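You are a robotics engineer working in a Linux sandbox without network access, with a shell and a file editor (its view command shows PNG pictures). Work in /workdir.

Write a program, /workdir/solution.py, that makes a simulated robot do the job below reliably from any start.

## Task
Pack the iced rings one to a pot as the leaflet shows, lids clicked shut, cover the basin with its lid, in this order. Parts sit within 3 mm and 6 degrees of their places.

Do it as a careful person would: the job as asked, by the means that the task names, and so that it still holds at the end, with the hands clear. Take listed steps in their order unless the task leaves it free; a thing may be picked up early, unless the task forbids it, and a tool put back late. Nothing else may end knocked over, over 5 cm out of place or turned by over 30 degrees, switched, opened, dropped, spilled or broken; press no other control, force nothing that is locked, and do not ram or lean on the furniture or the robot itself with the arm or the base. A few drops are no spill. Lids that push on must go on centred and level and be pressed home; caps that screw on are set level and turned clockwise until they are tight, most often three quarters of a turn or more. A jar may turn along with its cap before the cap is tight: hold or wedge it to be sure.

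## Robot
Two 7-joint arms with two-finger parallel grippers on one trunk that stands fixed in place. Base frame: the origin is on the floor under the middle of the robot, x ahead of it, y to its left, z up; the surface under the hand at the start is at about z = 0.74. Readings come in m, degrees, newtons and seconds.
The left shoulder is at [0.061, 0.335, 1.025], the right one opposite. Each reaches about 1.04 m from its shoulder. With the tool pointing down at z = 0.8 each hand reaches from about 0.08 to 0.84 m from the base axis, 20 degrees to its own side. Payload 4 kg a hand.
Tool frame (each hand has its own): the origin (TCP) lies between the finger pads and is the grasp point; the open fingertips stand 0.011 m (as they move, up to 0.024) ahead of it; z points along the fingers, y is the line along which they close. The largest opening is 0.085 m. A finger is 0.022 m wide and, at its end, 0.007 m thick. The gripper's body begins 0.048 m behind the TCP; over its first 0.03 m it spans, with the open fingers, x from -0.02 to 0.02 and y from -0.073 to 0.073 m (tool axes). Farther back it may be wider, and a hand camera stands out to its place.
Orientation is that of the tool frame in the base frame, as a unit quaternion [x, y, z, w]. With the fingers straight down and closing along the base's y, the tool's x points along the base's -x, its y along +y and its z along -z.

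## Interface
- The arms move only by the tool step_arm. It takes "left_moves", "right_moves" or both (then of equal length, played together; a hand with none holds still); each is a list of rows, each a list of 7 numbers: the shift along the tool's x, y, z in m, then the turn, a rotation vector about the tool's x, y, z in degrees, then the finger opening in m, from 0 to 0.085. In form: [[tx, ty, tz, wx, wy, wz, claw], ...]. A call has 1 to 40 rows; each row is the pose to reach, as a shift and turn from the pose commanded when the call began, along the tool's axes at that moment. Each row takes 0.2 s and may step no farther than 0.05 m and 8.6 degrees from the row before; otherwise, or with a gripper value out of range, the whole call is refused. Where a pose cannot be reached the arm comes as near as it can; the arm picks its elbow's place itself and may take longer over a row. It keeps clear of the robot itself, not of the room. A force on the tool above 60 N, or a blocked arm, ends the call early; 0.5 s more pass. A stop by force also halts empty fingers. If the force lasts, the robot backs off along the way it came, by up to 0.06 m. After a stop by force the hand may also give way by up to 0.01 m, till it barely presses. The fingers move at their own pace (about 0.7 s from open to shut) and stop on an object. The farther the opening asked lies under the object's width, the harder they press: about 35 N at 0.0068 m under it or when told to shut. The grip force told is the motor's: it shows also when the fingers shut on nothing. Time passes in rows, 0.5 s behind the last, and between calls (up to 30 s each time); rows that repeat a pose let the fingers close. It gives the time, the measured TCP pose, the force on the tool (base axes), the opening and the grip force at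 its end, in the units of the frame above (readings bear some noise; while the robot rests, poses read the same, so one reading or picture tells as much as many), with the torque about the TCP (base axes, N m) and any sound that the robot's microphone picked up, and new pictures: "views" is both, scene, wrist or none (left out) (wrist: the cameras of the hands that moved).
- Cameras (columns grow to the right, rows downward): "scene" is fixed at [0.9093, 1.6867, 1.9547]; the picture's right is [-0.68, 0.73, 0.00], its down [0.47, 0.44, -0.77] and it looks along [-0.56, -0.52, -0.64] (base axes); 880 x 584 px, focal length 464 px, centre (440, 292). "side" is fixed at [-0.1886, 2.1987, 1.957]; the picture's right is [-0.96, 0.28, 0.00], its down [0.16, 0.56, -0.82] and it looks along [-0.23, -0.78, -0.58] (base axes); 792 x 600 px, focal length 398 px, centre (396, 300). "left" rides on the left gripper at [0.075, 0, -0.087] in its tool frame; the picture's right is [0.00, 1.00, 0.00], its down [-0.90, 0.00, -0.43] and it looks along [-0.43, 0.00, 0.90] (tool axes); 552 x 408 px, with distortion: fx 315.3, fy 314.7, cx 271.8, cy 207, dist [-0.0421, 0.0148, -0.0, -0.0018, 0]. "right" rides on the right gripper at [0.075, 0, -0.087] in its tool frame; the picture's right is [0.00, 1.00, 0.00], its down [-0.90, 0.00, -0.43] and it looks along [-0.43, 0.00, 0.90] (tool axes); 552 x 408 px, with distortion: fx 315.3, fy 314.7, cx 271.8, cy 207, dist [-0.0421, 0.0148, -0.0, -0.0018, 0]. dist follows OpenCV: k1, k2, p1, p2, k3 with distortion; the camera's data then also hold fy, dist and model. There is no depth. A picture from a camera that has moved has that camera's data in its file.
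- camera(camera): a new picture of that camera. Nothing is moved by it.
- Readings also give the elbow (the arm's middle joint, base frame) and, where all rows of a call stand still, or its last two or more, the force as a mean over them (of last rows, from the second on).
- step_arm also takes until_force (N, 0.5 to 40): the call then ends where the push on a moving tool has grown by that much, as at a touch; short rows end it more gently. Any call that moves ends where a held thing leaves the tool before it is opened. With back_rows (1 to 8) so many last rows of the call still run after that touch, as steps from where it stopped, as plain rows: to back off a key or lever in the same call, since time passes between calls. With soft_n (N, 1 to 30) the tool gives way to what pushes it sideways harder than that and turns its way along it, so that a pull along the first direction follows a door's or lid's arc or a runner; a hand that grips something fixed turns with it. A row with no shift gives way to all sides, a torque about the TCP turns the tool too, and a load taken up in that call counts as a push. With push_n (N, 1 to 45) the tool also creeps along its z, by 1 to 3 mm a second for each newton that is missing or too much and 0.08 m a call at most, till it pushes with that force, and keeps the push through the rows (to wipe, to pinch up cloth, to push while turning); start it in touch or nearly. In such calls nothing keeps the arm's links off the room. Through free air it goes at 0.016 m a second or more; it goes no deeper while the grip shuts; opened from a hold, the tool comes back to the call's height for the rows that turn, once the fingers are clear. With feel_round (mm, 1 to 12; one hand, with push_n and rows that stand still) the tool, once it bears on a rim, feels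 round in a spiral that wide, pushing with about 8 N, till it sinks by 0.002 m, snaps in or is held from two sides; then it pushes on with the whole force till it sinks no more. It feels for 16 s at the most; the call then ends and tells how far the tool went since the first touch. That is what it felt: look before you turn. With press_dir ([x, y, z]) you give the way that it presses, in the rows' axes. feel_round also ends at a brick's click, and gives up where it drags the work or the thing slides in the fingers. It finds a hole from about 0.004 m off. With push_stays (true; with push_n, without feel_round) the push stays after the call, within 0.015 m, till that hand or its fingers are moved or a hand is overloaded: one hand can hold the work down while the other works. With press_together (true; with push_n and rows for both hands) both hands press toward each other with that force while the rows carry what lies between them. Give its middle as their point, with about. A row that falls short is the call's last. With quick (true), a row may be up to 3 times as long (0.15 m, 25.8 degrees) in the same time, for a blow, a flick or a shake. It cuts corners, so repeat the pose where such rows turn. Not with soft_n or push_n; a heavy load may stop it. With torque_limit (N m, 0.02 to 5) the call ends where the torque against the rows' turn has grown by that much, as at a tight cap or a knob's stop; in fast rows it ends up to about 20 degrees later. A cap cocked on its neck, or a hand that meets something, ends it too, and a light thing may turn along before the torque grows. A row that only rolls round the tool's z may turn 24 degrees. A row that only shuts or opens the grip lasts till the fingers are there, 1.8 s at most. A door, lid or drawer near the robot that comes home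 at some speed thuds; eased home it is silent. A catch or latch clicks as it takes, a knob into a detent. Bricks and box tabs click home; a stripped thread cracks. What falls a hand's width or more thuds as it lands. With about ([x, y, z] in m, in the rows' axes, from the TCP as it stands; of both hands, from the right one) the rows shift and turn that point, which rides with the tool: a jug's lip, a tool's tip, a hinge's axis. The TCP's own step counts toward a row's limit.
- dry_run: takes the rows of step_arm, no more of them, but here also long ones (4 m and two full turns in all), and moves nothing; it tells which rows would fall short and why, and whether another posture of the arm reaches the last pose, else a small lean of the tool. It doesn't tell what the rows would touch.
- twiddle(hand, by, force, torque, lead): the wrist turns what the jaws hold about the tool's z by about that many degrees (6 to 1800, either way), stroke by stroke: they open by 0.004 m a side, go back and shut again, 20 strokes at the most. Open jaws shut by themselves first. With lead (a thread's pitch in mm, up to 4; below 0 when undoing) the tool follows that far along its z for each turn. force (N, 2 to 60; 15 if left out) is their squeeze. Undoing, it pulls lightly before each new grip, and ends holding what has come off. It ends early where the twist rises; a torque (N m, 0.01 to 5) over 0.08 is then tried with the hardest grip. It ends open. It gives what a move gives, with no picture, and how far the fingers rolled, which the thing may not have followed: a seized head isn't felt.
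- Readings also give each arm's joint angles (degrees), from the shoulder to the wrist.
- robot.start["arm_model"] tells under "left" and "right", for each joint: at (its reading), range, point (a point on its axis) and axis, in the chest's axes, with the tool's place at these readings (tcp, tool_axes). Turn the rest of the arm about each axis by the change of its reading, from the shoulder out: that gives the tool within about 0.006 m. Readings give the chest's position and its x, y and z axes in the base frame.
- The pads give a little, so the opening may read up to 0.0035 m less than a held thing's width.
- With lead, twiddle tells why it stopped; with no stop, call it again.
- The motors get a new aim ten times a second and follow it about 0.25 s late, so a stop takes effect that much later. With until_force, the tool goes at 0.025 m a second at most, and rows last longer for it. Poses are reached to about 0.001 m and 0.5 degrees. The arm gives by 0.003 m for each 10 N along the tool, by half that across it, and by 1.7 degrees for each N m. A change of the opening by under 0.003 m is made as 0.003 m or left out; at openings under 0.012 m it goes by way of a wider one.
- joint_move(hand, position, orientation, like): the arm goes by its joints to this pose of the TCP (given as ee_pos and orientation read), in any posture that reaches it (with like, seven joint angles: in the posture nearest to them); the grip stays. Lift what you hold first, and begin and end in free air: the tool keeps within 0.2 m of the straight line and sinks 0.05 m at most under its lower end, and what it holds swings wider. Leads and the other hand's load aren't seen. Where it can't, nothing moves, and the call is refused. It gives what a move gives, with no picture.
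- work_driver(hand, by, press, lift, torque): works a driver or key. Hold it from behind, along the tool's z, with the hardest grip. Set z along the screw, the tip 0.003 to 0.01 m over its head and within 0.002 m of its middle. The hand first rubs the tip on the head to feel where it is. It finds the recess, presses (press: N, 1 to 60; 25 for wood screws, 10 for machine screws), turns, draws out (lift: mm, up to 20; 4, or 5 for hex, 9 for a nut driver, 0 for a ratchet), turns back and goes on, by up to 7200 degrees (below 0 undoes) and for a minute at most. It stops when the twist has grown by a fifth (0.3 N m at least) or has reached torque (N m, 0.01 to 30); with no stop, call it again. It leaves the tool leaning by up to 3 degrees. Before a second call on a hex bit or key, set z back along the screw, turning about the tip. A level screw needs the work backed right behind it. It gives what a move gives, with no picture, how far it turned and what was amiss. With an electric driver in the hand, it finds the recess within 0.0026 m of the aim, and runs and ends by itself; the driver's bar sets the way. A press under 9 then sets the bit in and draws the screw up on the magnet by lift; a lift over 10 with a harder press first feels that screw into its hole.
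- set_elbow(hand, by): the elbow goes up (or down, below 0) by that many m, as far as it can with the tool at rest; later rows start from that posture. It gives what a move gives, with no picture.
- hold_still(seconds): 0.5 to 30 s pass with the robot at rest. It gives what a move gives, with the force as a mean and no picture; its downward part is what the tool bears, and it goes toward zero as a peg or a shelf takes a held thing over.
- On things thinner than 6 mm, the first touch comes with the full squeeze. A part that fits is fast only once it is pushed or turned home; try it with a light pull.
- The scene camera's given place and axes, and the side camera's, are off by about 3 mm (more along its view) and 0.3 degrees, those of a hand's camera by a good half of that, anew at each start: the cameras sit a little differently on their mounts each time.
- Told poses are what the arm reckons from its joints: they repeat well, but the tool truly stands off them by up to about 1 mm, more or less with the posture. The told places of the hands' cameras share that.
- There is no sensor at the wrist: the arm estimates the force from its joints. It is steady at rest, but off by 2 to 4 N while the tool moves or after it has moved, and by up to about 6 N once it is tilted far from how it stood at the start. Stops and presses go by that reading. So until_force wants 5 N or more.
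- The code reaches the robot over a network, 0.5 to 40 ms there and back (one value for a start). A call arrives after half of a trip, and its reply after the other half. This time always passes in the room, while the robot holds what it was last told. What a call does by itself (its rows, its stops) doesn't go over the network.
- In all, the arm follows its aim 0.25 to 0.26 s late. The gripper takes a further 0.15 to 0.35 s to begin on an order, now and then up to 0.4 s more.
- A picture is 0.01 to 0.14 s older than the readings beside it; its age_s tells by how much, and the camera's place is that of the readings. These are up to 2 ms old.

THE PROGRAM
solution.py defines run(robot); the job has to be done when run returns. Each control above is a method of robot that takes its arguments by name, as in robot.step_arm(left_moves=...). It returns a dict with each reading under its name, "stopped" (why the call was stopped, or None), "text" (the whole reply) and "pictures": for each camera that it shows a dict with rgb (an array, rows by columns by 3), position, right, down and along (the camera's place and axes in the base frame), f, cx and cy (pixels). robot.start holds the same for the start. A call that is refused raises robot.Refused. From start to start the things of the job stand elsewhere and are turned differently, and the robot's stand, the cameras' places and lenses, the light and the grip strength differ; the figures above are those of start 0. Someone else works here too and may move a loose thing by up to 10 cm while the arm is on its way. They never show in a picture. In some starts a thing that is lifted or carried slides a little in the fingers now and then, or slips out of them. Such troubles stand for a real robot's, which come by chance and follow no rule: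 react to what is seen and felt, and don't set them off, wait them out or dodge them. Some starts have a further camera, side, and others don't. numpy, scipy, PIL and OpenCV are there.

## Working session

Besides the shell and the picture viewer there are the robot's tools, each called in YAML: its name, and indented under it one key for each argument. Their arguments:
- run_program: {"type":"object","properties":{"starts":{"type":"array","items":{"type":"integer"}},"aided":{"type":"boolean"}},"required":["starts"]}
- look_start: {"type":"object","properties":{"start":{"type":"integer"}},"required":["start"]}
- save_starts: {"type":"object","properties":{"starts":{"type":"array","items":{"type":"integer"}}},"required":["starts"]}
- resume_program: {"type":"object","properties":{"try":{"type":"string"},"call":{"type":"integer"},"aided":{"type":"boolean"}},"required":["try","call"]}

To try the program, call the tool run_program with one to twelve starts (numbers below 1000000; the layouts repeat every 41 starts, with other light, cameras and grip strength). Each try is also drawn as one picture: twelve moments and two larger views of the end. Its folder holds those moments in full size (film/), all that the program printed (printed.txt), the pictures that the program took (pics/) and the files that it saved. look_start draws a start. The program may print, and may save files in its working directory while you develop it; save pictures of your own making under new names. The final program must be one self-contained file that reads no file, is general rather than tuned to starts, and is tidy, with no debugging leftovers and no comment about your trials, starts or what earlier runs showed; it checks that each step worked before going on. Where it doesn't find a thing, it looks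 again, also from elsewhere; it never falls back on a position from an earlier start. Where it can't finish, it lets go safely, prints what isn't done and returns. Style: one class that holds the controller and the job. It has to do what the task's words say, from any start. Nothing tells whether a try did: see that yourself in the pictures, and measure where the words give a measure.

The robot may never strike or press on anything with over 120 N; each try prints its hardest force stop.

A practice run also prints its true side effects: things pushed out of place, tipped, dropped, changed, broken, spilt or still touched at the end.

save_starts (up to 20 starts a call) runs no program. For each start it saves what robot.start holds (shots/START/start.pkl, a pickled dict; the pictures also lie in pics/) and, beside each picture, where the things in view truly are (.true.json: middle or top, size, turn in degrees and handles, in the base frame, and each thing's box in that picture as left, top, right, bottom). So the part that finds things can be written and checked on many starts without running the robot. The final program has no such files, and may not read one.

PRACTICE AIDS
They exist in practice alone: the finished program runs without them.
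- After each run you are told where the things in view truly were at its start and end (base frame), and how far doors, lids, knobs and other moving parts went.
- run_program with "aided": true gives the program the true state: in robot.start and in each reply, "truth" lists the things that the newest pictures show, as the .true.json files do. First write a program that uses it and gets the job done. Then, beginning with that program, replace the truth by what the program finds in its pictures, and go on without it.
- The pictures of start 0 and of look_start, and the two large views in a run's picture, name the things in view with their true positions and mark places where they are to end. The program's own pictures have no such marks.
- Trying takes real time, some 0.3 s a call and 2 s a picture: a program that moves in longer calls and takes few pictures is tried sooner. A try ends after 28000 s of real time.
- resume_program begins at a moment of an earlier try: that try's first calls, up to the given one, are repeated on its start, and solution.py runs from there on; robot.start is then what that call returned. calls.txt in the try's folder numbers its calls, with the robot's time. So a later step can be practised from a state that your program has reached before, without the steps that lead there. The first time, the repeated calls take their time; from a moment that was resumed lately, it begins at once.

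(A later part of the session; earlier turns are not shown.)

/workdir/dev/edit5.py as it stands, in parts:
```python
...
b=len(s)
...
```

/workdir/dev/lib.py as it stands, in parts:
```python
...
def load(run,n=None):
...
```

```bash
cd /workdir; cat src/p4_find.py; cat dev/lib.py; cat dev/wrap.py; cat dev/sl.sh; cat dev/resume.py; ls; ls runs 2>/dev/null | tail -50
```

```text
    # ------------------------------------------------------------------ finding things

    def add(self, kind, place, **traits):
        self.things.append(SimpleNamespace(**{"kind": kind, "place": place, "well": None, "icing": None, **traits}))
        return self.things[-1]

    def forget(self, things):
        self.things = [thing for thing in self.things if not any(thing is gone for gone in things)]

    def loose(self, kind):
        return [thing for thing in self.things if thing.kind is kind and thing.well is None]

    def packed(self, kind, well):
        return next((thing for thing in self.things if thing.kind is kind and thing.well == well), None)

    def standing(self, kind, place):
        """The level pose that a thing of this kind has when it stands there."""
        floor = TABLE
        for base in (self.tray, self.basin, self.board):
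            if base and base.kind is not kind:
                local, solid = apply(inv(base.place), place[:3, 3]), base.kind.solids[0]
                if (np.abs(local[:2]) < solid.half).all():
                    floor = base.place[2, 3] + base.kind.floor
        return pose([*place[:2, 3], floor + kind.height], yaw_of(place))

    def model_of(self, kind):
        if kind is not BOARD:
            return kind.model
        hollows = [edges for well, edges in zip(WELLS, WELL_EDGES) if not self.packed(POT, well)]
        hollows += [] if self.packed(SIGN, SLOT) else [SLOT_EDGES]
        return shape(*BOARD_EDGES, hints=hollows, contrast=2.5, needs=0.5, slack=2)

    def spot(self, view, kind, near, radius):
        """The pose of a large thing within the radius, if the view shows it."""
        model = self.model_of(kind)
        for guess in self.search(view, model, near, radius, kind.yaws, count=3, blur=1.5):
            seen = self.fit(view, model, guess, "xyzw")
            error = seen.place[2, 3] - near[2, 3]
            if seen.good and seen.shown > 0.6 and abs(error) < 0.012:
                return nudged(seen.place, -error * UP)
        return None

    def find(self, kind, hand, near, radius=0.3):
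        """Looks for a large thing from above, and again from other places till it shows."""
        for eye, x, y in ((hand, 0, 0), (hand, 0, 0.14), (hand, -0.12, 0), (OTHER[hand], 0, 0), (hand, 0.1, -0.06)):
            view = self.overlook(eye, np.array([near[0] + x, near[1] + y, TABLE]), 0.5)
            place = self.spot(view, kind, pose([*near[:2], TABLE + kind.height]), radius)
            if place is not None:
                return place
        raise RuntimeError(f"the {kind.name} is not to be seen")

    def shift(self, thing, place):
        """Notes a thing's new pose, and takes what is packed on the board along."""
        motion, thing.place = place @ inv(thing.place), place
        for one in self.things:
            if thing is self.board and one.well is not None:
                one.place = motion @ one.place

    def unobstructed(self, view, target=None):
        """The view without the load and the things packed on the board, but for the target."""
        bodies = [self.body(thing.kind, thing.place) for thing in self.things
                  if thing.well is not None and thing is not target and thing.kind is not RING]
        if self.load:
            bodies.append(self.body(self.load.thing.kind, view.tool @ self.load.held))
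        return self.hiding(view, bodies, margin=3)

    def still_there(self, view, thing):
        """Whether the view shows a large thing about where it was; notes its pose if so."""
        seen = self.fit(self.unobstructed(view), self.model_of(thing.kind), thing.place)
        if seen.good and apart(seen.place, thing.place) < 0.005:
            self.shift(thing, seen.place)
            return True
        return False

    def find_again(self, thing, hand):
        self.shift(thing, self.find(thing.kind, hand, thing.place[:3, 3], radius=0.15))

    def see_fingers(self, view):
        """The hand's pose as its own camera sees it, from the inner edges of the fingertips."""
        opening = self.state[view.hand + "_width"]
        tips = [sides(loop(0.009, opening / 2, 0, -fingertip(opening), WOOD, spacing=0.001))[side] for side in (1, 3)]
        seen = self.fit(self.unmasked(view), shape(*tips, contrast=4, needs=0.6, slack=1.5), view.tool, "xyz", reach=14)
        if not seen.good:
            raise RuntimeError("the fingers are not to be seen")
        return seen.place

    def calibrate(self, hand):
        """Finds how the hand's camera sits on its mount, from three views of the board and one of the fingers."""
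        model, outward = self.model_of(BOARD), 1 if hand == "left" else -1
        views, sightings = [], []
        for turn, pitch, distance in ((0, 28, 0.33), (-20, 45, 0.24), (38, 45, 0.26)):
            middle = self.board.place[:3, 3]
            view = self.overlook(hand, middle, distance, self.bearing(hand, middle) + outward * turn, pitch)
            place = self.spot(view, BOARD, self.board.place, 0.13)
            if place is None:
                self.find_again(self.board, hand)
                raise RuntimeError("the board is not where it was")
            self.shift(self.board, place)
            views.append(view)
            sightings.append(inv(view.camera) @ self.fit(view, model, place, "xyzuvw", reach=14).place)
        close = self.travel(hand, pose(middle, self.bearing(hand, middle), 33), opening=0.045, look=True)
        fingers = inv(close.camera) @ self.see_fingers(close)

        def unknowns(values):
            return (nudged(np.eye(4), values[:3] * 1e-3, values[3:6] * 1e-3),
                    nudged(place, [*values[6:8] * 1e-3, 0], values[8] * 1e-3 * UP))

        def errors(values):
            mount, board = unknowns(values)
            changes = [change(board, view.told @ mount @ seen) for view, seen in zip(views, sightings)]
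            return np.r_[values[:6] / [1.7, 1.7, 3, 5, 5, 5], (np.array(changes) / [[0.0007], [0.001]]).ravel(),
                         (inv(close.tool) @ close.told @ mount @ fingers)[1:3, 3] / [0.0003, 0.0015]]

        result = least_squares(errors, np.zeros(9))
        if np.abs(result.fun).max() > 6:
            raise RuntimeError("the views of the board disagree")
        self.mount[hand], board = unknowns(result.x)
        self.shift(self.board, board)

    def colour(self, view, place):
        """The colour of a ring or a knob, from the pixels that are not overexposed."""
        points = np.vstack([circle(radius, 0.004, UP, spacing=0.002) for radius in np.arange(0.007, 0.0165, 0.001)])
        pixels = self.sample(view.image, self.project(view, apply(place, points[:, 0]))[None])[0]
        peak = pixels.max(1)
        red, green, blue = np.log(pixels[peak <= max(245, np.percentile(peak, 15))] + 1).T
        magenta = np.median(red + blue - 2 * green)
        warmth = np.median(red - blue)
        if abs(warmth) > 0.7:
            return "plain" if warmth > 0 else "blue"
        return "pink" if magenta > 0.12 else "green" if magenta < -0.1 else "white"

    def notice(self, view, kind, near, radius):
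        """Brings the list of loose pots, lids or rings up to date with what the view shows within the radius."""
        known = [thing for thing in self.loose(kind) if apart(thing.place, near) < radius]
        guesses = [thing.place for thing in known]
        guesses += self.search(view, kind.model, self.standing(kind, near), radius, count=10)
        size, found = kind.solids[0].radius, []
        for index, guess in enumerate(guesses):
            others = [thing for thing in self.things if thing.well is not None or thing.kind is POT is not kind]
            if any(apart(guess, thing.place) < 1.5 * size for thing in found + others):
                continue
            seen = self.fit(view, kind.model, self.standing(kind, guess), "xy")
            if seen.good and seen.shown > 0.6:
                thing = next((one for one in self.loose(kind) if apart(one.place, seen.place) < size), None)
                found.append(thing or self.add(kind, seen.place))
                found[-1].place = seen.place
                if kind is RING and seen.shown > 0.95:
                    found[-1].icing = self.colour(view, seen.place)
            elif index < len(known) and seen.shown > 0.9 and seen.support < 0.6 * kind.model.needs:
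                self.forget([known[index]])
        return found

    def home(self, kind):
        """Where things of a kind are kept, and the hand on that side."""
        return (self.basin, "left") if kind is RING else (self.tray, "right")

    def gather(self, kind, icing, count):
        """The loose things of a kind; looks where they are kept, and then round about, till so many are known."""
        home, hand = self.home(kind)
        for x, y in (0, 0), (-0.07, 0), (0.07, 0), (0, 0.12), (0, -0.12):
            if sum(thing.icing == icing for thing in self.loose(kind)) >= count:
                break
            if x == y == 0 and self.setbacks:
                self.find_again(home, hand)
            near = self.standing(kind, nudged(home.place @ pose((kind.kept, 0, 0)), (x, y, 0)))
            self.notice(self.overlook(hand, near[:3, 3], 0.27), kind, near, 0.17)
        return [thing for thing in self.loose(kind) if thing.icing == icing]

    def sight(self, hand, kind, point):
        """Scans three views of the point for a thing that is not accounted for."""
        bearing, outward = self.bearing(hand, point), 1 if hand == "left" else -1
        farther = 0.1 if kind is STRAY_KNOB else 0
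        self.park()
        views = [self.overlook(hand, point, distance + farther, bearing + outward * turn, pitch)
                 for distance, turn, pitch in ((0.27, 0, 25), (0.19, 25, 45), (0.19, -20, 12))]
        return self.scan(views, kind, point)

    def trace(self, kind, hand, home):
        """The pose of a stray thing, sought round where it was last seen and round its home."""
        shifts = [(0, 0, 0)] + [pose(yaw=angle)[:3, 0] * 0.09 for angle in range(0, 360, 60)]
        best, (most, sure) = None, kind.likeness
        for middle, shift in itertools.product((self.last_seen, home), shifts):
            point = np.array([*middle[:2, 3], TABLE + 0.025]) + shift
            if point[1] > self.rightmost:
                place, likeness = self.sight(hand, kind, point)
                if likeness > most and apart(place, pose(point)) > 0.02:
                    place, likeness = max((place, likeness), self.sight(hand, kind, place[:3, 3]), key=lambda x: x[1])
                if likeness > most:
                    best, most = place, likeness
            if most > sure:
                break
        self.park()
        return best

import sys,glob,pickle,time,re,os
import numpy as np, cv2
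np.set_printoptions(suppress=True,precision=4,linewidth=170)
exec(''.join(open('/workdir/src/'+f).read() for f in sorted(os.listdir('/workdir/src')) if f.endswith('.py')))
KINDS={k.name:k for k in (BOARD,TRAY,BASIN,COVER,SIGN,POT,LID,RING)}
def rundir(r):
    return r if r.startswith('/') else '/workdir/runs/'+r.replace('runs/','')
def load(run,n=None):
    f=run if n is None else f'{rundir(run)}/v{n:03d}.pkl'
    d=pickle.load(open(f,'rb')); pic=d['picture']; pic['rgb']=cv2.imdecode(pic['rgb'],1)
    P=Packer(SimpleNamespace(start=d['state'])); P.mount=d['mount']
    for nm,pl,we,ic in d['things']:
        t=P.add(KINDS[nm],pl,well=we,icing=ic)
        for a,k in(('board',BOARD),('tray',TRAY),('basin',BASIN),('cover',COVER)):
            if t.kind is k: setattr(P,a,t)
    if d['load']: P.load=SimpleNamespace(thing=SimpleNamespace(kind=KINDS[d['load'][0]]),held=d['load'][1],hand=d['hand'])
    w=P.make_view(d['hand'],pic); w.rgb=pic['rgb']; t=d['state'].get('truth') or []; w.truth=t['things'] if isinstance(t,dict) else t
    w.name=f.split('start')[1].replace('.pkl','')+' '+d['step']; w.who=d['who']; w.step=d['step']; w.d=d
    return P,w
def views(pat,who='',step=''):
    for run in sorted(glob.glob(rundir(pat))):
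        cur='';last=''
        for l in open(run+'/log.txt'):
            if l.startswith('====='): cur=l
            elif l.startswith('   view'):
                if re.search(who,last) and re.search(step,cur): yield load(run,int(l.split()[1]))
            elif re.match(r'\s*\d+\.\d [lr] ',l): last=l.split()[2]
def draw(P,w,items,mask=True):
    im=w.rgb.copy()
    if mask:
        c=cv2.findContours(w.free,cv2.RETR_LIST,cv2.CHAIN_APPROX_NONE)[0]; cv2.drawContours(im,c,-1,(255,0,255),1)
    for m,T in items:
        e=P.edges(w,m,T,3); Q=P.project(w,apply(T,e.points))
        for p,s,f,o in zip(Q,e.shown,e.found,e.offset):
            if s: cv2.circle(im,(int(round(p[0])),int(round(p[1]))),1,(0,255,0) if f and abs(o)<m.slack else (255,0,0),-1)
    cv2.putText(im,w.name,(5,20),0,0.6,(255,0,0),2)
    return im
def crop(P,w,im,pt,size=(184,136),k=3):
    p=P.project(w,np.array([pt]))[0]; im=cv2.resize(cv2.getRectSubPix(im,size,tuple(map(float,p))),None,fx=k,fy=k,interpolation=cv2.INTER_CUBIC)
    cv2.putText(im,w.name,(5,20),0,0.6,(255,0,0),2); return im
def sheet(ims,out='/workdir/v/a.png',cols=4):
    ims=list(ims); cols=min(cols,len(ims))
    while len(ims)%cols: ims.append(ims[0]*0)
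    cv2.imwrite(out,np.vstack([np.hstack(ims[i:i+cols]) for i in range(0,len(ims),cols)])[:,:,::-1])
def near(w,name,p):
    t=[x for x in w.truth if x['name']==name]
    return min(t,key=lambda x:np.linalg.norm(np.array(x['centre'][:2])-p[:2])) if t else None
def old(run,n):
    d=pickle.load(open(f'{run}/{n}.pkl','rb')); P=Packer(SimpleNamespace(start=d))
    M=pickle.load(open('/workdir/dev/mounts.pkl','rb'))
    if run in M: P.mount=M[run]
    h=[k for k in d['pictures'] if k in('left','right')][0]
    w=P.make_view(h,d['pictures'][h]); w.rgb=d['pictures'][h]['rgb']; t=d.get('truth',[]); w.truth=t['things'] if isinstance(t,dict) else t; w.name=run[-2:]+n
    return P,w
OLD=sorted(glob.glob('/workdir/runs/010_*'))
def offsets(P,w,m,T,reach=3):
    e=P.edges(w,m,T,reach); depth=(apply(inv(w.camera),T[:3,3]))[2]; k=depth/w.focal[0]*1e3; out=[]
    for p in m.parts:
        s=p&e.shown; f=s&e.found&(np.abs(e.offset)<2)
        out+=[f.sum()/max(1,s.sum()),np.median(e.offset[f])*k if f.any() else np.nan,np.std(e.offset[f])*k if f.any() else np.nan]
    return out


# ---- development wrapper
import pickle, sys, time, traceback
_Plain = Packer
def _truth(s):
    t = s.get("truth") or []
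    return t["things"] if isinstance(t, dict) else t
class Packer(_Plain):
    def __init__(s, robot):
        s.logf = open("log.txt", "w"); s.nv = 0; s.cur = ""; s.t0 = time.time()
        super().__init__(robot)
        s.skip = None
        if "RESUME" in globals():
            import base64
            d = pickle.loads(base64.b64decode(RESUME)); s.skip = d["step"]; s.mount = d["mount"]; s.busy = d["busy"]
            s.rightmost = d["rightmost"]; s.opening = d["opening"]
            K = {k.name: k for k in (BOARD, TRAY, BASIN, COVER, SIGN, POT, LID, RING)}
            s.taken = [SimpleNamespace(kind=K[k], place=p) for k, p in d.get("taken", [])]
            for t in d["things"]:
                t = dict(t); t = s.add(K[t.pop("kind")], **t)
                for a, k in (("board", BOARD), ("tray", TRAY), ("basin", BASIN), ("cover", COVER)):
                    if t.kind is k: setattr(s, a, t)
    def snapshot(s, name):
        pickle.dump(dict(step=name, time=s.state["time_s"], mount=s.mount, busy=s.busy, rightmost=s.rightmost, opening=s.opening, taken=[(t.kind.name, t.place) for t in s.taken],
                         things=[{**vars(t), "kind": t.kind.name} for t in s.things]), open("s_" + name.replace(" ", "_") + ".pkl", "wb"))
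    def log(s, *a): print(*a, file=s.logf, flush=True)
    def who(s):
        f = sys._getframe(2); n = []
        while f and f.f_code.co_name not in ("persist", "work"):
            if f.f_code.co_name not in ("move", "play", "make_view", "fit", "wrapped"): n.append(f.f_code.co_name)
            f = f.f_back
        return ">".join(n[::-1])
    def persist(s, name, step):
        if s.skip not in (None, name): return True
        s.skip = None
        if name == globals().get("STOP"): s.skip = "nothing"; return True
        s.snapshot(name)
        s.cur = name; s.log("=====", name, round(time.time() - s.t0))
        def wrapped():
            try: step()
            except Exception as e:
                s.log("!!!!", repr(e))
                if not isinstance(e, RuntimeError): s.log(traceback.format_exc())
                raise
        return super().persist(name, wrapped)
    def play(s, hand, poses, **o):
        s.calls = getattr(s, "calls", 0) + 1
        try: super().play(hand, poses, **o)
        finally:
            d = s.state; T = s.tool(hand); sh, tu = change(poses[-1], T)
            extra = [l for l in d["text"].split("\n") if not l.startswith(("left_", "right_", "chest", "time_s", "pictures")) and "joints allow" not in l]
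            s.log(f"{d['time_s']:6.1f} {hand[0]} {s.who()} n{len(poses)} p", T[:3, 3].round(4), f"y{yaw_of(T):.0f} pi{np.degrees(np.arcsin(T[2,0])):.0f} e", (sh * 1e3).round(1), f"{np.degrees(norm(tu)):.1f} F", d[hand + "_contact_force"], "w", d[hand + "_width"], d[hand + "_finger_force"], "q", np.round(d[hand + "_joint angles"]).astype(int), "ey", round(d[hand + "_elbow"][1], 2), str(extra)[:200] if extra else "")
    def unfold(s, hand, posture):
        q = np.round(s.state[hand + "_joint angles"]).astype(int); t = s.state["time_s"]; super().unfold(hand, posture); d = s.state
        s.log(f"   unfold {hand}", q, np.round(d[hand + "_joint angles"]).astype(int), f"{d['time_s']-t:.1f}", d["stopped"])
    def make_view(s, hand, picture):
        v = super().make_view(hand, picture); s.nv += 1; v.n = s.nv; v.truth = _truth(s.state)
        keep = {k: x for k, x in s.state.items() if k != "pictures"}
        pic = dict(picture); pic["rgb"] = cv2.imencode(".png", picture["rgb"], [cv2.IMWRITE_PNG_COMPRESSION, 1])[1]
        pickle.dump(dict(state=keep, hand=hand, picture=pic, mount=s.mount, step=s.cur, who=s.who(),
                         load=s.load and (s.load.thing.kind.name, s.load.held),
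                         things=[(t.kind.name, t.place, t.well, t.icing) for t in s.things]), open(f"v{s.nv:03d}.pkl", "wb"))
        s.log(f"   view {s.nv}")
        return v
    def fit(s, view, model, place, free="xyw", reach=8):
        r = super().fit(view, model, place, free, reach)
        names = {id(v): k for k, v in globals().items()}; names.update({id(v.model): k for k, v in globals().items() if hasattr(v, "model")})
        nm = names.get(id(model), "BOARD"); who = s.who().split(">")[-1]
        tn = {"EMP": "biscuit pot", "POT": "biscuit pot", "RIN": "iced ring", "LID": "pot lid", "SIG": "flavour sign", "BOA": "filling board", "COV": "wide blue lid", "KNO": "wide blue lid", "BAS": "shallow blue basin"}.get(nm[:3])
        c = [t for t in getattr(view, "truth", []) if t["name"] == tn]; err = ""
        if c:
            t = min(c, key=lambda t: norm(np.array(t["centre"][:2]) - r.place[:2, 3]))
            if norm(r.place[:2, 3] - t['centre'][:2]) < .02: err = f"err {((r.place[:2, 3] - t['centre'][:2]) * 1e3).round(1)} top {t['foot_top_z'][1]} tilt {t['tilt']}"
        if who not in ("notice", "<listcomp>", "see_sign", "retrieve_cover") or (who == "notice" and (r.good or r.support > .4)):
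            s.log(f"     fit {nm} {who} {'ok' if r.good else 'NO'} sup {r.support:.2f} sh {r.shown:.2f}", r.place[:3, 3].round(4), f"y{yaw_of(r.place):.1f} d", ((r.place - place)[:3, 3] * 1e3).round(1), err)
        return r
    def scan(s, views, kind, near):
        t0 = time.time(); T, sc = super().scan(views, kind, near); c = apply(T, [0, 0, {"pot": -.0125, "lid": -.008}.get(kind.name, 0)]); err = ""
        tr = [t for v in views for t in v.truth if t["name"] == {"pot": "biscuit pot", "ring": "iced ring", "lid": "pot lid", "sign": "flavour sign", "knob": "wide blue lid"}[kind.name]]
        if tr:
            t = min(tr, key=lambda t: norm(c - t["centre"])); err = f"err {((c - t['centre']) * 1e3).round()} true tilt {t['tilt']}"
        s.log(f"   SCAN {views[0].n} {kind.name} {sc:.2f}", c.round(3), f"tilt {np.degrees(np.arccos(T[2,2])):.0f} off {norm(c[:2]-near[:2])*1e3:.0f}", err, f"t {time.time()-t0:.0f}")
        return T, sc
    def see_sign(s, view):
        a = view.tool @ s.load.held; super().see_sign(view); s.log("     see_sign", *[x.round(4) for x in change(a, view.tool @ s.load.held)])
    def plan(s, things, goal, usual):
        t = time.time(); p = super().plan(things, goal, usual); T = p.place @ p.grip
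        s.log(f"   plan {p.hand} {p.thing.kind.name}", p.place[:2, 3].round(3), f"yaw {yaw_of(T):.0f} pitch {np.degrees(np.arcsin(T[2,0])):.0f} clear {s.clearance([T], p.thing.kind.gap, p.thing)[0]*1e3:.1f} tilt {np.degrees(np.arccos(min(1, p.place[2,2]))):.0f} spin {yaw_of(p.place):.0f} z {p.place[2,3]:.3f} t {time.time()-t:.1f}")
        return p
np.set_printoptions(suppress=True, linewidth=200)
#!/bin/bash
# sl.sh run [grep] : short log with joints
grep -vE "^   view|notice" /workdir/runs/$1/log.txt | grep -E "${2:-.}" | sed -E "s/\['stops so far: [0-9]+'\]//; s/ +/ /g; s/again>//; s/set_[a-z]+>//; s/ e \[[^]]*\] [0-9.]*//" | cut -c1-${W:-200}
import sys,pickle,base64,os,re
run,step=sys.argv[1:3]; d=pickle.load(open(f'/workdir/runs/{run}/s_{step}.pkl','rb'))
open('/workdir/dev/x_res.py','w').write(f'\nRESUME={base64.b64encode(pickle.dumps(d)).decode()!r}\n'+(f'STOP={sys.argv[3].replace("_"," ")!r}\n' if len(sys.argv)>3 else '')+(open(os.environ['X']).read() if 'X' in os.environ else ''))
os.system('/workdir/build.sh dev/x_res.py')
print([l.strip() for l in open(f'/workdir/runs/{run}/calls.txt') if abs(float(l.split()[1])-d['time'])<.15])
bak
build.sh
dev
pics
runs
shots
solution.py
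src
start0
v
026_start56
026_start57
026_start59
026_start61
027_start32
027_start36
027_start57
027_start61
028_start38
029_start38
030_start38
031_start38
032_start38
033_start38
034_start36
035_start42
035_start43
035_start44
035_start45
035_start46
035_start47
036_start44
037_start44
038_start101
038_start102
038_start103
038_start104
038_start105
038_start106
039_start101
039_start102
039_start104
039_start107
039_start108
039_start109
039_start110
039_start111
040_start101
041_start101
041_start112
041_start113
041_start114
041_start115
041_start116
041_start117
041_start118
041_start119
041_start120
041_start121
041_start123
```

```bash
cd /workdir; awk '/===== set the sign up/{f=1} f' runs/041_start114/log.txt > /tmp/l114.txt; grep -vE "^   view|notice" /tmp/l114.txt | sed -E "s/\['stops so far: [0-9]+'\]//; s/ +/ /g; s/again>//; s/set_[a-z]+>//; s/ q \[[^]]*\] ey [-0-9.]*//" | cut -c1-190 | head -90
```

```text
===== set the sign up 1061
1116.4 r park>travel n14 p [0.5794 0.0002 1.0499] y25 pi10 e [-0.6 0.2 -0.1] 0.4 F [1.0, 0.3, 0.5] w 0.0703 0.1 
 unfold left [-17 6 -6 93 -1 71 12] [-17 6 -6 93 -1 71 12] 0.8 None
 unfold right [ 63 54 87 58 -61 97 23] [ 81 29 99 93 -32 82 19] 2.3 None
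1123.7 r take_sign>overlook>travel n16 p [ 0.6556 -0.2729 0.8635] y8 pi45 e [ 0.2 -0.2 -0.3] 0.4 F [0.2, 1.5, 3.2] w 0.0852 0.0 
 fit SIGN spot ok sup 1.00 sh 1.00 [ 0.7264 -0.2631 0.8047] y7.7 d [-0.9 -0.3 0.7] err [-0.6 -0.1] top 0.804 tilt 0
 fit SIGN_FACE take_sign ok sup 1.00 sh 1.00 [ 0.7266 -0.2631 0.804 ] y7.8 d [ 0.2 -0. 0. ] err [-0.4 -0.1] top 0.804 tilt 0
 plan right sign [ 0.727 -0.263] yaw 8 pitch 52 clear 19.3 tilt 0 spin 8 z 0.804 t 0.0
1125.8 r take_sign>travel n7 p [ 0.7208 -0.2635 0.8479] y8 pi52 e [ 0.2 0.4 -0.1] 0.3 F [0.6, 0.1, 3.1] w 0.0852 0.2 
1128.0 r take_sign>take>lower n8 p [ 0.7211 -0.2638 0.834 ] y8 pi52 e [ 0.5 0.1 -0.6] 0.3 F [0.1, 0.0, 3.4] w 0.0852 0.1 
 fit SIGN take ok sup 1.00 sh 1.00 [ 0.7266 -0.2634 0.804 ] y7.8 d [-0. -0.3 0. ] err [-0.4 -0.4] top 0.804 tilt 0
1131.7 r take_sign>take>seize>lower n15 p [ 0.7209 -0.2646 0.7931] y8 pi52 e [ 0.3 -0.4 0.5] 0.3 F [1.2, 1.0, 4.0] w 0.0852 0.1 
1133.2 r take_sign>take>seize n3 p [ 0.7209 -0.2646 0.793 ] y8 pi52 e [ 0.2 -0.3 0.2] 0.2 F [1.2, 0.9, 4.0] w 0.0701 7.1 
1134.7 r take_sign>rise n5 p [ 0.7207 -0.2642 0.8181] y8 pi52 e [-0.1 0.2 0.2] 0.1 F [0.6, 3.8, 3.3] w 0.0701 7.8 
1139.1 r insert_sign>travel n19 p [0.6766 0.0409 0.8663] y-1 pi52 e [-0.7 0.3 -0.7] 0.4 F [1.6, 0.0, 3.3] w 0.0701 7.3 
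 see_sign [ 0.0004 -0.0002 -0.0007] [-0. 0.005 0.0024]
 fit BOARD still_there ok sup 1.00 sh 0.54 [0.6652 0.0411 0.757 ] y-0.7 d [ 0.2 -0.4 0. ] err [0.2 0.1] top 0.757 tilt 0
1142.5 r insert_sign>travel n8 p [0.7368 0.0404 0.8671] y-1 pi52 e [-0.3 -0.1 -0.5] 0.2 F [1.0, 1.9, 2.2] w 0.0701 6.9 
1147.2 r insert_sign>aim_sign>lower n20 p [0.7419 0.0406 0.8112] y-1 pi52 e [-0.2 0.2 0.6] 0.3 F [1.6, 0.1, 4.2] w 0.0701 7.0 
 see_sign [0.0002 0. 0.0003] [ 0. -0.0019 -0.0001]
 fit SLOT_ALONE aim_sign ok sup 1.00 sh 0.54 [0.6651 0.041 0.757 ] y-0.7 d [-0.2 -0.1 0. ] 
1149.4 r insert_sign>rise n3 p [0.7419 0.0406 0.8113] y-1 pi52 e [-0.1 0.1 0.4] 0.2 F [1.5, 0.1, 4.2] w 0.0701 7.3 
1154.4 r insert_sign>lower n22 p [0.7373 0.0407 0.796 ] y-1 pi52 e [0.5 0.3 1.6] 0.5 F [-0.1, 0.4, 6.6] w 0.0701 6.8 
 see_sign [-0.0003 0.0001 -0.0003] [-0. 0.0037 0.0007]
1156.7 r insert_sign n4 p [0.7373 0.0408 0.7961] y-1 pi52 e [ 0. 0.1 -1.1] 0.1 F [0.4, 1.0, 4.3] w 0.0701 7.5 
1158.0 r release n4 p [0.7373 0.0408 0.796 ] y-1 pi52 e [ 0. 0. -0.1] 0.0 F [0.4, 0.9, 3.7] w 0.0852 0.0 
1160.0 r release>rise n7 p [0.737 0.0402 0.841 ] y-1 pi52 e [-0.3 -0.6 -0.1] 0.0 F [1.4, 0.5, 2.1] w 0.0852 0.0 
 fit SIGN_FACE slotted NO sup 0.02 sh 1.00 [0.7445 0.0414 0.807 ] y-0.7 d [1.4 1.4 0. ] err [3.5 0.4] top 0.807 tilt 4
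 fit SIGN_FACE slotted NO sup 0.00 sh 1.00 [0.7492 0.043 0.8068] y-0.7 d [1.9 3. 0. ] err [8.2 2. ] top 0.807 tilt 4
 fit SIGN_FACE slotted NO sup 0.46 sh 1.00 [0.7392 0.0406 0.8068] y-0.7 d [0.4 0.4 0. ] err [-1.8 -0.4] top 0.807 tilt 4
1163.0 r inspect>look>travel n12 p [0.7036 0.0186 0.8476] y29 pi40 e [-0. 0.2 -0.4] 0.3 F [1.0, 2.2, 1.3] w 0.0852 0.0 
 fit BOARD still_there ok sup 0.98 sh 0.50 [0.665 0.0409 0.757 ] y-0.7 d [-0.1 -0.1 0. ] err [-0. -0.1] top 0.757 tilt 0
 fit SIGN_FACE slotted NO sup 0.02 sh 1.00 [0.7446 0.0384 0.807 ] y-0.7 d [ 1.6 -1.5 0. ] err [ 3.6 -2.6] top 0.807 tilt 4
 fit SIGN_FACE slotted NO sup 0.31 sh 1.00 [0.7447 0.0383 0.8068] y-0.7 d [-2.6 -1.6 0. ] err [ 3.7 -2.7] top 0.807 tilt 4
 fit SIGN_FACE slotted ok sup 0.75 sh 1.00 [0.739 0.0405 0.8068] y-0.7 d [0.3 0.6 0. ] err [-2. -0.5] top 0.807 tilt 4
 plan right sign [0.74 0.04] yaw -1 pitch 57 clear 14.3 tilt 0 spin -1 z 0.780 t 0.0
1166.0 r regrip_sign>travel n11 p [0.7324 0.04 0.8483] y-0 pi56 e [-0.4 -0. 0.3] 0.3 F [2.0, 1.0, 3.4] w 0.0852 0.2 
1170.2 r regrip_sign>seize>lower n18 p [0.7327 0.04 0.7978] y-1 pi56 e [-0.1 -0. -0.2] 0.3 F [0.8, 0.7, 3.8] w 0.0852 0.1 
1171.7 r regrip_sign>seize n3 p [0.7327 0.04 0.7978] y-1 pi56 e [-0. -0. -0.1] 0.2 F [0.9, 0.7, 3.8] w 0.0701 6.9 
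1173.3 r regrip_sign>rise n5 p [0.7333 0.0398 0.8228] y-1 pi56 e [ 0.6 -0.2 -0.1] 0.2 F [-0.2, 0.9, 3.7] w 0.0701 6.7 
1175.6 r insert_sign>travel n9 p [0.6761 0.0396 0.8688] y-1 pi52 e [-0.2 -0.4 -0.2] 0.2 F [0.7, 0.3, 2.8] w 0.0701 7.1 
 see_sign [ 0.0015 0.0001 -0.0004] [0. 0.0238 0.005 ]
 fit BOARD still_there ok sup 1.00 sh 0.54 [0.665 0.0413 0.757 ] y-0.7 d [0. 0.5 0. ] err [-0. 0.3] top 0.757 tilt 0
1179.3 r insert_sign>travel n8 p [0.735 0.0408 0.8691] y-1 pi53 e [ 0. 0.4 -0.8] 0.2 F [0.1, 0.5, 4.3] w 0.0701 6.9 
1183.9 r insert_sign>aim_sign>lower n20 p [0.7397 0.0402 0.8127] y-1 pi53 e [-0.3 -0.1 0. ] 0.2 F [0.1, 1.5, 4.1] w 0.0701 6.5 
 see_sign [ 0.0003 -0.0003 0.0003] [-0. -0.0001 -0.001 ]
 fit SLOT_ALONE aim_sign ok sup 1.00 sh 0.52 [0.6652 0.0408 0.757 ] y-0.6 d [ 0.2 -0.5 0. ] 
1186.1 r insert_sign>rise n3 p [0.7397 0.0402 0.8128] y-1 pi53 e [-0.2 -0.1 0.1] 0.1 F [0.1, 1.5, 4.0] w 0.0701 6.7 
1190.7 r insert_sign>lower n20 p [0.7352 0.0403 0.7979] y-1 pi53 e [0.3 0.1 1.5] 0.1 F [0.5, 0.2, 7.4] w 0.0701 8.7 
 see_sign [-0. 0.0004 -0.0001] [0. 0.0033 0.0007]
1193.4 r insert_sign n4 p [0.7349 0.0406 0.7988] y-1 pi53 e [-0.3 0.3 -0.3] 0.2 F [1.1, 1.1, 3.5] w 0.0701 8.7 
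1194.7 r release n4 p [0.7349 0.0405 0.7987] y-1 pi53 e [ 0. -0.1 -0.1] 0.0 F [1.1, 1.1, 3.6] w 0.0852 0.0 
1196.7 r release>rise n7 p [0.7352 0.0409 0.8436] y-1 pi53 e [ 0.3 0.3 -0.2] 0.2 F [1.8, 0.1, 2.6] w 0.0852 0.1 
 fit SIGN_FACE slotted NO sup 0.20 sh 1.00 [0.7455 0.0401 0.807 ] y-0.6 d [2.4 0.2 0. ] err [-0.5 0.1] top 0.807 tilt 7
 fit SIGN_FACE slotted NO sup 0.00 sh 1.00 [0.7488 0.0402 0.8068] y-0.6 d [1.3 0.3 0. ] err [2.8 0.2] top 0.807 tilt 7
 fit SIGN_FACE slotted NO sup 0.00 sh 1.00 [0.7369 0.0437 0.8068] y-0.6 d [-1.9 3.7 0. ] err [-9.1 3.7] top 0.807 tilt 7
1199.8 r inspect>look>travel n12 p [0.7035 0.0181 0.8477] y29 pi40 e [-0.2 -0.2 -0.3] 0.2 F [2.0, 1.1, 2.3] w 0.0852 0.0 
 fit BOARD still_there ok sup 0.56 sh 0.49 [0.6644 0.041 0.757 ] y-0.9 d [-0.7 0.2 0. ] err [-0.6 -0. ] top 0.757 tilt 0
 fit SIGN_FACE slotted NO sup 0.03 sh 1.00 [0.7454 0.0401 0.807 ] y-0.9 d [2.9 0.4 0. ] err [-0.6 0.1] top 0.807 tilt 7
 fit SIGN_FACE slotted NO sup 0.00 sh 1.00 [0.7486 0.0403 0.8068] y-0.9 d [1.8 0.6 0. ] err [2.6 0.3] top 0.807 tilt 7
 fit SIGN_FACE slotted NO sup 0.00 sh 1.00 [0.7361 0.0439 0.8068] y-0.9 d [-2. 4.1 0. ] err [-9.9 3.9] top 0.807 tilt 7
1203.3 r trace_sign>trace>sight>park>travel n14 p [ 0.5802 -0.0002 1.0499] y25 pi10 e [ 0.2 -0.2 -0.1] 0.1 F [0.7, 0.4, -0.2] w 0.0852 0.1 
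 unfold left [-17 6 -6 93 -1 71 12] [-17 6 -6 93 -1 71 12] 0.7 None
 unfold right [ 14 42 -45 55 -147 -83 155] [ 81 28 98 93 -31 82 18] 9.4 None
1217.8 r trace_sign>trace>sight>overlook>travel n19 p [0.6956 0.0148 0.9137] y29 pi25 e [-0.7 0.6 0.6] 0.1 F [0.2, 1.3, 2.1] w 0.0852 0.0 
1220.5 r trace_sign>trace>sight>overlook>travel n11 p [0.6743 0.0351 0.8488] y4 pi45 e [-0.5 -0.3 0.8] 0.4 F [1.0, 0.9, 2.2] w 0.0852 0.1 
1224.1 r trace_sign>trace>sight>overlook>travel n15 p [0.7237 0.018 0.8481] y49 pi12 e [0. 0.3 0.1] 0.2 F [0.1, 1.4, -0.1] w 0.0852 0.1 
 SCAN 149 sign 0.27 [0.772 0.029 0.746] tilt 18 off 31 err [ 26. -11. -31.] true tilt 7 t 12
1238.9 r trace_sign>trace>sight>park>travel n14 p [0.5797 0.0003 1.0499] y25 pi10 e [-0.3 0.3 -0.1] 0.0 F [0.3, 1.0, 1.0] w 0.0852 0.0 
 unfold left [-17 6 -6 93 -1 71 12] [-17 6 -6 93 -1 71 12] 0.7 None
 unfold right [ 60 47 70 57 -47 90 18] [ 81 29 99 93 -32 82 19] 2.4 None
1246.9 r trace_sign>trace>sight>overlook>travel n22 p [0.7863 0.0141 0.9127] y25 pi25 e [ 1.3 -2.5 -0.4] 0.6 F [1.8, 0.0, 2.9] w 0.0852 0.0 
1249.7 r trace_sign>trace>sight>overlook>travel n11 p [0.7644 0.0389 0.8488] y1 pi45 e [-0.3 0. 0.8] 0.6 F [1.1, -0.3, 4.0] w 0.0852 0.1 
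1253.3 r trace_sign>trace>sight>overlook>travel n15 p [ 0.7608 -0.0041 0.8481] y46 pi12 e [ 0.3 -0.1 0.1] 0.2 F [0.6, 1.4, 1.7] w 0.0852 0.0 
 SCAN 152 sign 0.27 [0.794 0.051 0.779] tilt 23 off 41 err [48. 11. 2.] true tilt 7 t 10
1266.6 r trace_sign>trace>sight>park>travel n15 p [0.5802 0. 1.0496] y25 pi10 e [ 0.2 0. -0.4] 0.3 F [-0.5, 1.4, 0.8] w 0.0852 0.1 
 unfold left [-17 6 -6 93 -1 71 12] [-17 6 -6 93 -1 71 12] 0.7 None
 unfold right [ 60 48 72 57 -49 91 19] [ 81 29 99 93 -32 82 19] 2.3 None
1274.6 r trace_sign>trace>sight>overlook>travel n22 p [0.7428 0.0896 0.9124] y32 pi25 e [ 0. -0. -0.7] 0.3 F [0.7, 0.0, 2.4] w 0.0852 0.0 
1277.3 r trace_sign>trace>sight>overlook>travel n11 p [0.7204 0.1093 0.8476] y7 pi45 e [ 0.2 -0.3 -0.4] 0.2 F [1.4, 0.9, 2.9] w 0.0852 0.1 
1281.0 r trace_sign>trace>sight>overlook>travel n15 p [0.7217 0.0678 0.8477] y52 pi12 e [-0.3 0.3 -0.3] 0.2 F [2.1, 0.2, 0.8] w 0.0852 0.1 
 SCAN 155 sign 0.22 [0.794 0.057 0.784] tilt 12 off 61 err [48. 17. 7.] true tilt 7 t 11
1295.0 r trace_sign>trace>sight>park>travel n15 p [ 0.5809 -0.0001 1.0499] y25 pi10 e [ 0.9 -0.1 -0.1] 0.1 F [-0.1, 1.5, 1.6] w 0.0852 0.1 
 unfold left [-17 6 -6 93 -1 71 12] [-17 6 -6 93 -1 71 12] 0.8 None
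 unfold right [ 60 47 71 57 -48 90 18] [ 81 29 99 93 -32 82 19] 2.3 None
1302.7 r trace_sign>trace>sight>overlook>travel n20 p [0.655 0.0859 0.9121] y36 pi25 e [ 0.4 -1. -1. ] 0.3 F [0.8, 0.4, 1.9] w 0.0852 0.0 
1305.4 r trace_sign>trace>sight>overlook>travel n11 p [0.6311 0.1054 0.8475] y10 pi45 e [ 0.3 -0.1 -0.5] 0.3 F [1.2, 1.2, 3.2] w 0.0852 0.1 
1309.0 r trace_sign>trace>sight>overlook>travel n15 p [0.6817 0.0935 0.8478] y55 pi12 e [ 0.4 -0. -0.2] 0.2 F [1.4, 0.6, 1.2] w 0.0852 0.1 
 SCAN 158 sign 0.27 [0.689 0.101 0.763] tilt 20 off 19 err [-57. 61. -14.] true tilt 7 t 11
1323.2 r trace_sign>trace>sight>park>travel n14 p [0.5809 0.0002 1.05 ] y25 pi10 e [0.9 0.2 0. ] 0.4 F [0.5, 1.1, 0.5] w 0.0852 0.1 
```

```bash
cd /workdir; awk '/===== set the sign up/{f=1} f' runs/041_start116/log.txt > /tmp/l116.txt; grep -vE "^   view|notice" /tmp/l116.txt | sed -E "s/\['stops so far: [0-9]+'\]//; s/ +/ /g; s/again>//; s/set_[a-z]+>//; s/ q \[[^]]*\] ey [-0-9.]*//" | cut -c1-190 | head -50
```

```text
===== set the sign up 921
 968.7 r park>travel n14 p [ 0.5803 -0.0002 1.05 ] y25 pi10 e [ 0.3 -0.2 0. ] 0.3 F [0.0, -0.3, 1.5] w 0.0708 0.0 
 unfold left [-12 6 -1 93 -2 71 12] [-12 6 -1 93 -2 71 12] 0.8 None
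 unfold right [ 59 45 65 57 -43 88 16] [ 81 29 99 93 -32 82 19] 2.3 None
 975.9 r take_sign>overlook>travel n17 p [ 0.7006 -0.2361 0.8626] y-4 pi45 e [-0.6 0.6 -1.2] 0.5 F [-1.3, 0.4, -0.1] w 0.0851 0.0 
 fit SIGN spot ok sup 1.00 sh 1.00 [ 0.7723 -0.2416 0.8051] y-3.9 d [-1.3 -0.2 1.1] err [-0.7 0.4] top 0.804 tilt 0
 fit SIGN_FACE take_sign ok sup 1.00 sh 1.00 [ 0.7727 -0.2417 0.804 ] y-3.7 d [ 0.4 -0.1 0. ] err [-0.3 0.3] top 0.804 tilt 0
 plan right sign [ 0.773 -0.242] yaw -4 pitch 52 clear 19.3 tilt 0 spin -4 z 0.804 t 0.0
 977.9 r take_sign>travel n7 p [ 0.7659 -0.241 0.8474] y-4 pi52 e [-0.8 0.3 -0.6] 0.2 F [-1.5, 0.8, -0.3] w 0.0851 0.0 
 980.0 r take_sign>take>lower n8 p [ 0.7665 -0.241 0.8344] y-4 pi52 e [-0.2 0.3 -0.2] 0.2 F [-1.8, 0.8, 1.3] w 0.0851 0.1 
 fit SIGN take ok sup 1.00 sh 1.00 [ 0.7729 -0.2416 0.804 ] y-3.8 d [0.2 0.2 0. ] err [-0.1 0.4] top 0.804 tilt 0
 983.7 r take_sign>take>seize>lower n15 p [ 0.7668 -0.2415 0.7923] y-4 pi52 e [-0.2 -0.3 -0.3] 0.2 F [-0.8, 2.0, -0.6] w 0.0851 0.1 
 985.2 r take_sign>take>seize n3 p [ 0.7668 -0.2415 0.7924] y-4 pi52 e [-0.1 -0.2 -0.1] 0.1 F [-0.8, 1.8, 0.1] w 0.07 7.3 
 986.7 r take_sign>rise n5 p [ 0.7668 -0.2414 0.8178] y-4 pi52 e [-0.1 -0. 0.3] 0.1 F [-3.0, 0.2, -0.8] w 0.07 7.7 
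 991.0 r insert_sign>travel n19 p [0.7404 0.0874 0.8655] y0 pi52 e [ 0.3 0.4 -0.9] 0.3 F [-2.3, -0.4, -0.7] w 0.07 7.4 
 see_sign [ 0.0003 -0.0002 -0.001 ] [0. 0.0078 0.0019]
 fit BOARD still_there ok sup 1.00 sh 0.52 [0.7287 0.0865 0.757 ] y0.5 d [ 0.4 -0.2 0. ] err [-0.3 -0.5] top 0.757 tilt 0
 994.6 r insert_sign>travel n8 p [0.801 0.0874 0.8669] y1 pi52 e [ 0.6 0.1 -0.5] 0.3 F [-2.2, 0.0, -0.5] w 0.07 7.8 
 999.2 r insert_sign>aim_sign>lower n20 p [0.805 0.0876 0.8098] y1 pi52 e [-0.4 0.3 -0.5] 0.3 F [-1.1, 0.9, -1.3] w 0.07 7.6 
 see_sign [-0. -0.0002 0.0002] [ 0. -0.0023 -0.0011]
 fit SLOT_ALONE aim_sign ok sup 0.96 sh 0.52 [0.7284 0.0864 0.757 ] y0.3 d [-0.4 -0. 0. ] 
1002.0 r insert_sign>rise n3 p [0.805 0.0877 0.8099] y1 pi52 e [-0.2 0.3 -0.2] 0.2 F [-0.8, 0.8, -1.4] w 0.07 8.0 
1006.5 r insert_sign>lower n20 p [0.8009 0.0865 0.7954] y1 pi52 e [ 0.8 -0.7 1.2] 0.3 F [-3.0, -0.3, 2.7] w 0.07 7.6 
 see_sign [-0.0001 0.0003 0.0003] [-0. -0.0004 -0.0016]
1009.3 r insert_sign n4 p [0.8008 0.0866 0.7955] y0 pi52 e [-0.1 0.1 -1.1] 0.2 F [-2.2, 0.5, 0.4] w 0.07 8.1 
1010.6 r release n4 p [0.8006 0.0864 0.7948] y0 pi52 e [-0.2 -0.2 -0.7] 0.0 F [-3.0, 0.1, 0.0] w 0.0851 0.0 
1012.5 r release>rise n7 p [0.8004 0.0864 0.84 ] y1 pi52 e [-0.3 -0.1 -0.2] 0.2 F [-1.9, 1.6, -1.2] w 0.0851 0.1 
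 fit SIGN_FACE slotted NO sup 0.00 sh 1.00 [0.8076 0.0863 0.807 ] y0.3 d [ 1.2 -0.5 0. ] err [ 3.6 -0.7] top 0.807 tilt 7
 fit SIGN_FACE slotted NO sup 0.00 sh 1.00 [0.8128 0.0857 0.8068] y0.3 d [ 2.1 -1.1 0. ] err [ 8.8 -1.3] top 0.807 tilt 7
 fit SIGN_FACE slotted NO sup 0.00 sh 1.00 [0.7999 0.0863 0.8068] y0.3 d [-2.1 -0.5 0. ] err [-4.1 -0.7] top 0.807 tilt 7
1015.5 r inspect>look>travel n12 p [0.7672 0.0647 0.8483] y29 pi40 e [-0. 0.1 0.3] 0.4 F [-1.3, 1.6, 1.1] w 0.0851 0.2 
 fit BOARD still_there ok sup 1.00 sh 0.49 [0.7281 0.0863 0.757 ] y0.4 d [-0.3 -0.1 0. ] err [-0.9 -0.7] top 0.757 tilt 0
 fit SIGN_FACE slotted NO sup 0.40 sh 1.00 [0.8066 0.0894 0.807 ] y0.4 d [0.6 2.6 0. ] err [2.6 2.4] top 0.807 tilt 7
 fit SIGN_FACE slotted NO sup 0.44 sh 1.00 [0.8106 0.0873 0.8068] y0.4 d [0.2 0.5 0. ] err [6.6 0.3] top 0.807 tilt 7
 fit SIGN_FACE slotted NO sup 0.17 sh 1.00 [0.7996 0.0864 0.8068] y0.4 d [-2.2 -0.4 0. ] err [-4.4 -0.6] top 0.807 tilt 7
1019.4 r trace_sign>trace>sight>park>travel n16 p [0.5806 0.0001 1.0502] y25 pi10 e [0.6 0.1 0.2] 0.2 F [0.8, 0.0, 0.1] w 0.0851 0.1 
 unfold left [-12 6 -1 93 -2 71 12] [-12 6 -1 93 -2 71 12] 0.7 None
 unfold right [ 14 43 -48 54 -145 -84 154] [ 81 28 98 93 -31 81 18] 15.0 None
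1040.0 r trace_sign>trace>sight>overlook>travel n22 p [0.7601 0.0587 0.9119] y29 pi25 e [ 0.3 -1.8 -1.2] 0.5 F [-2.3, -0.1, -0.4] w 0.0851 0.0 
1042.8 r trace_sign>trace>sight>overlook>travel n11 p [0.7379 0.0812 0.8478] y5 pi45 e [-0.2 -0.2 -0.2] 0.4 F [-1.0, -0.3, 1.0] w 0.0851 0.1 
1046.4 r trace_sign>trace>sight>overlook>travel n15 p [0.7383 0.0395 0.8476] y50 pi12 e [-0.1 0.2 -0.4] 0.1 F [0.4, -0.1, 2.0] w 0.0851 0.1 
 SCAN 131 sign 0.29 [0.759 0.069 0.756] tilt 19 off 51 err [-45. -18. -21.] true tilt 7 t 14
1062.4 r trace_sign>trace>sight>park>travel n15 p [0.5799 0.0001 1.0501] y25 pi10 e [-0.1 0.1 0.1] 0.2 F [0.2, 0.0, 1.3] w 0.0851 0.1 
 unfold left [-12 6 -1 93 -2 71 12] [-12 6 -1 93 -2 71 12] 0.7 None
 unfold right [ 60 47 71 57 -48 90 18] [ 81 29 99 93 -32 82 18] 2.3 None
1070.9 r trace_sign>trace>sight>overlook>travel n25 p [0.807 0.0421 0.9126] y27 pi25 e [-0.2 0.3 -0.5] 0.2 F [0.5, 0.8, 1.3] w 0.0851 0.0 
1073.7 r trace_sign>trace>sight>overlook>travel n11 p [0.828 0.0849 0.8477] y2 pi45 e [ 0.1 0.2 -0.3] 0.3 F [-1.7, -0.5, 1.2] w 0.0851 0.1 
1077.2 r trace_sign>trace>sight>overlook>travel n15 p [0.7543 0.0092 0.8479] y47 pi12 e [ 0.1 -0.1 -0.1] 0.3 F [0.7, -0.4, 0.3] w 0.0851 0.0 
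 SCAN 134 sign 0.19 [0.854 0.075 0.744] tilt 13 off 43 err [ 50. -12. -33.] true tilt 7 t 14
1094.2 r trace_sign>trace>sight>park>travel n15 p [0.5799 0.0005 1.05 ] y25 pi10 e [-0.1 0.5 0. ] 0.2 F [2.3, 0.7, 0.6] w 0.0851 0.0 
```

```bash
cd /workdir; cat build.sh; ls dev; cat dev/x_arm.py; python3 - <<'E'
import sys; sys.path.insert(0,'dev')
from lib import *
for r in sorted(glob.glob('runs/0[34]*')):
    fs=sorted(glob.glob(r+'/v*.pkl'))
    out=[]
    for f in fs[-14:]:
        d=pickle.load(open(f,'rb')); t=d['state'].get('truth') or []; t=t['things'] if isinstance(t,dict) else t
        s=[x for x in t if x['name']=='flavour sign']; b=[x for x in t if x['name']=='filling board']
        if s and b and d['step']=='cover the basin': out=[s[0]['tilt'], round((s[0]['centre'][0]-b[0]['centre'][0])*1e3)]
    if out: print(r,out)
E
```

```text
#!/bin/bash
cd /workdir; cat src/p1_head.py src/p2_control.py src/p3_vision.py src/p4_find.py src/p5_job.py > dev/clean.py
if [ "$1" = clean ]; then cp dev/clean.py solution.py; else cat dev/clean.py dev/wrap.py $1 > solution.py; fi
python3 -c "exec(open('/workdir/solution.py').read())" && wc -l solution.py
across.py
base.py
c1.py
c2.py
c7.py
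c8.py
c9.py
cam.py
clean.py
corr_r0.npy
drops.py
e1.py
e2.py
e3.py
e4.py
e5.py
e6.py
e7.py
e8.py
ed.py
edit1.py
edit10.py
edit11.py
edit12.py
edit13.py
edit2.py
edit3.py
edit4.py
edit5.py
edit6.py
edit7.py
edit8.py
edit9.py
g5.py
grid.py
kin.py
l1.py
l2.py
l3.py
l4.py
l5.py
l6.py
lg.sh
lib.py
m1.py
m2.py
m3.py
m4.py
m5.py
m6.py
mk_rings.py
mounts.pkl
off.py
old_p1.py
old_p3.py
potposes.pkl
r1.py
r2.py
r3.py
r4.py
r5.py
r6.py
r7.py
resume.py
ringdata.pkl
rings.pkl
s1.py
s2.py
s3.py
s4.py
s5.py
scan.py
scan2.py
see.py
sheet.py
sl.sh
survey.py
sw.py
sw2.py
sw3.py
sw4.py
sw5.py
t1.py
t2.py
t3.py
t4.py
t5.py
t5b.py
t6.py
t7.py
t8.py
t9.py
t_cov.py
t_cov2.py
t_drag.py
t_ring.py
t_ring2.py
t_ring3.py
t_rings.py
t_sc.py
t_sign.py
t_up.py
track.py
wrap.py
x_again.py
x_all.py
x_arm.py
x_cov.py
x_data.py
x_drop.py
x_inj.py
x_p.py
x_q.py
x_res.py

_Inj = Packer
class Packer(_Inj):
    def persist(s, name, step):
        s.armed = name.startswith(globals().get("ARM", ("set pot", "fill", "shut"))) and s.rng.random() < globals().get("CHANCE", .5)
        return super().persist(name, step)
runs/035_start42 [0, 78]
runs/035_start45 [0, 78]
runs/035_start46 [0, 78]
runs/035_start47 [0, 77]
runs/038_start102 [0, 79]
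runs/038_start103 [0, 78]
runs/038_start104 [0, 77]
runs/038_start105 [0, 78]
runs/038_start106 [0, 78]
runs/039_start101 [0, 78]
runs/039_start102 [0, 78]
runs/039_start104 [0, 78]
runs/039_start107 [0, 78]
runs/039_start108 [0, 78]
runs/039_start109 [0, 78]
runs/039_start110 [0, 79]
runs/039_start111 [0, 78]
runs/041_start101 [0, 78]
runs/041_start113 [0, 78]
runs/041_start115 [0, 77]
runs/041_start117 [0, 78]
runs/041_start118 [0, 78]
runs/041_start119 [0, 78]
runs/041_start120 [0, 77]
runs/041_start121 [0, 78]
runs/041_start123 [0, 78]
```

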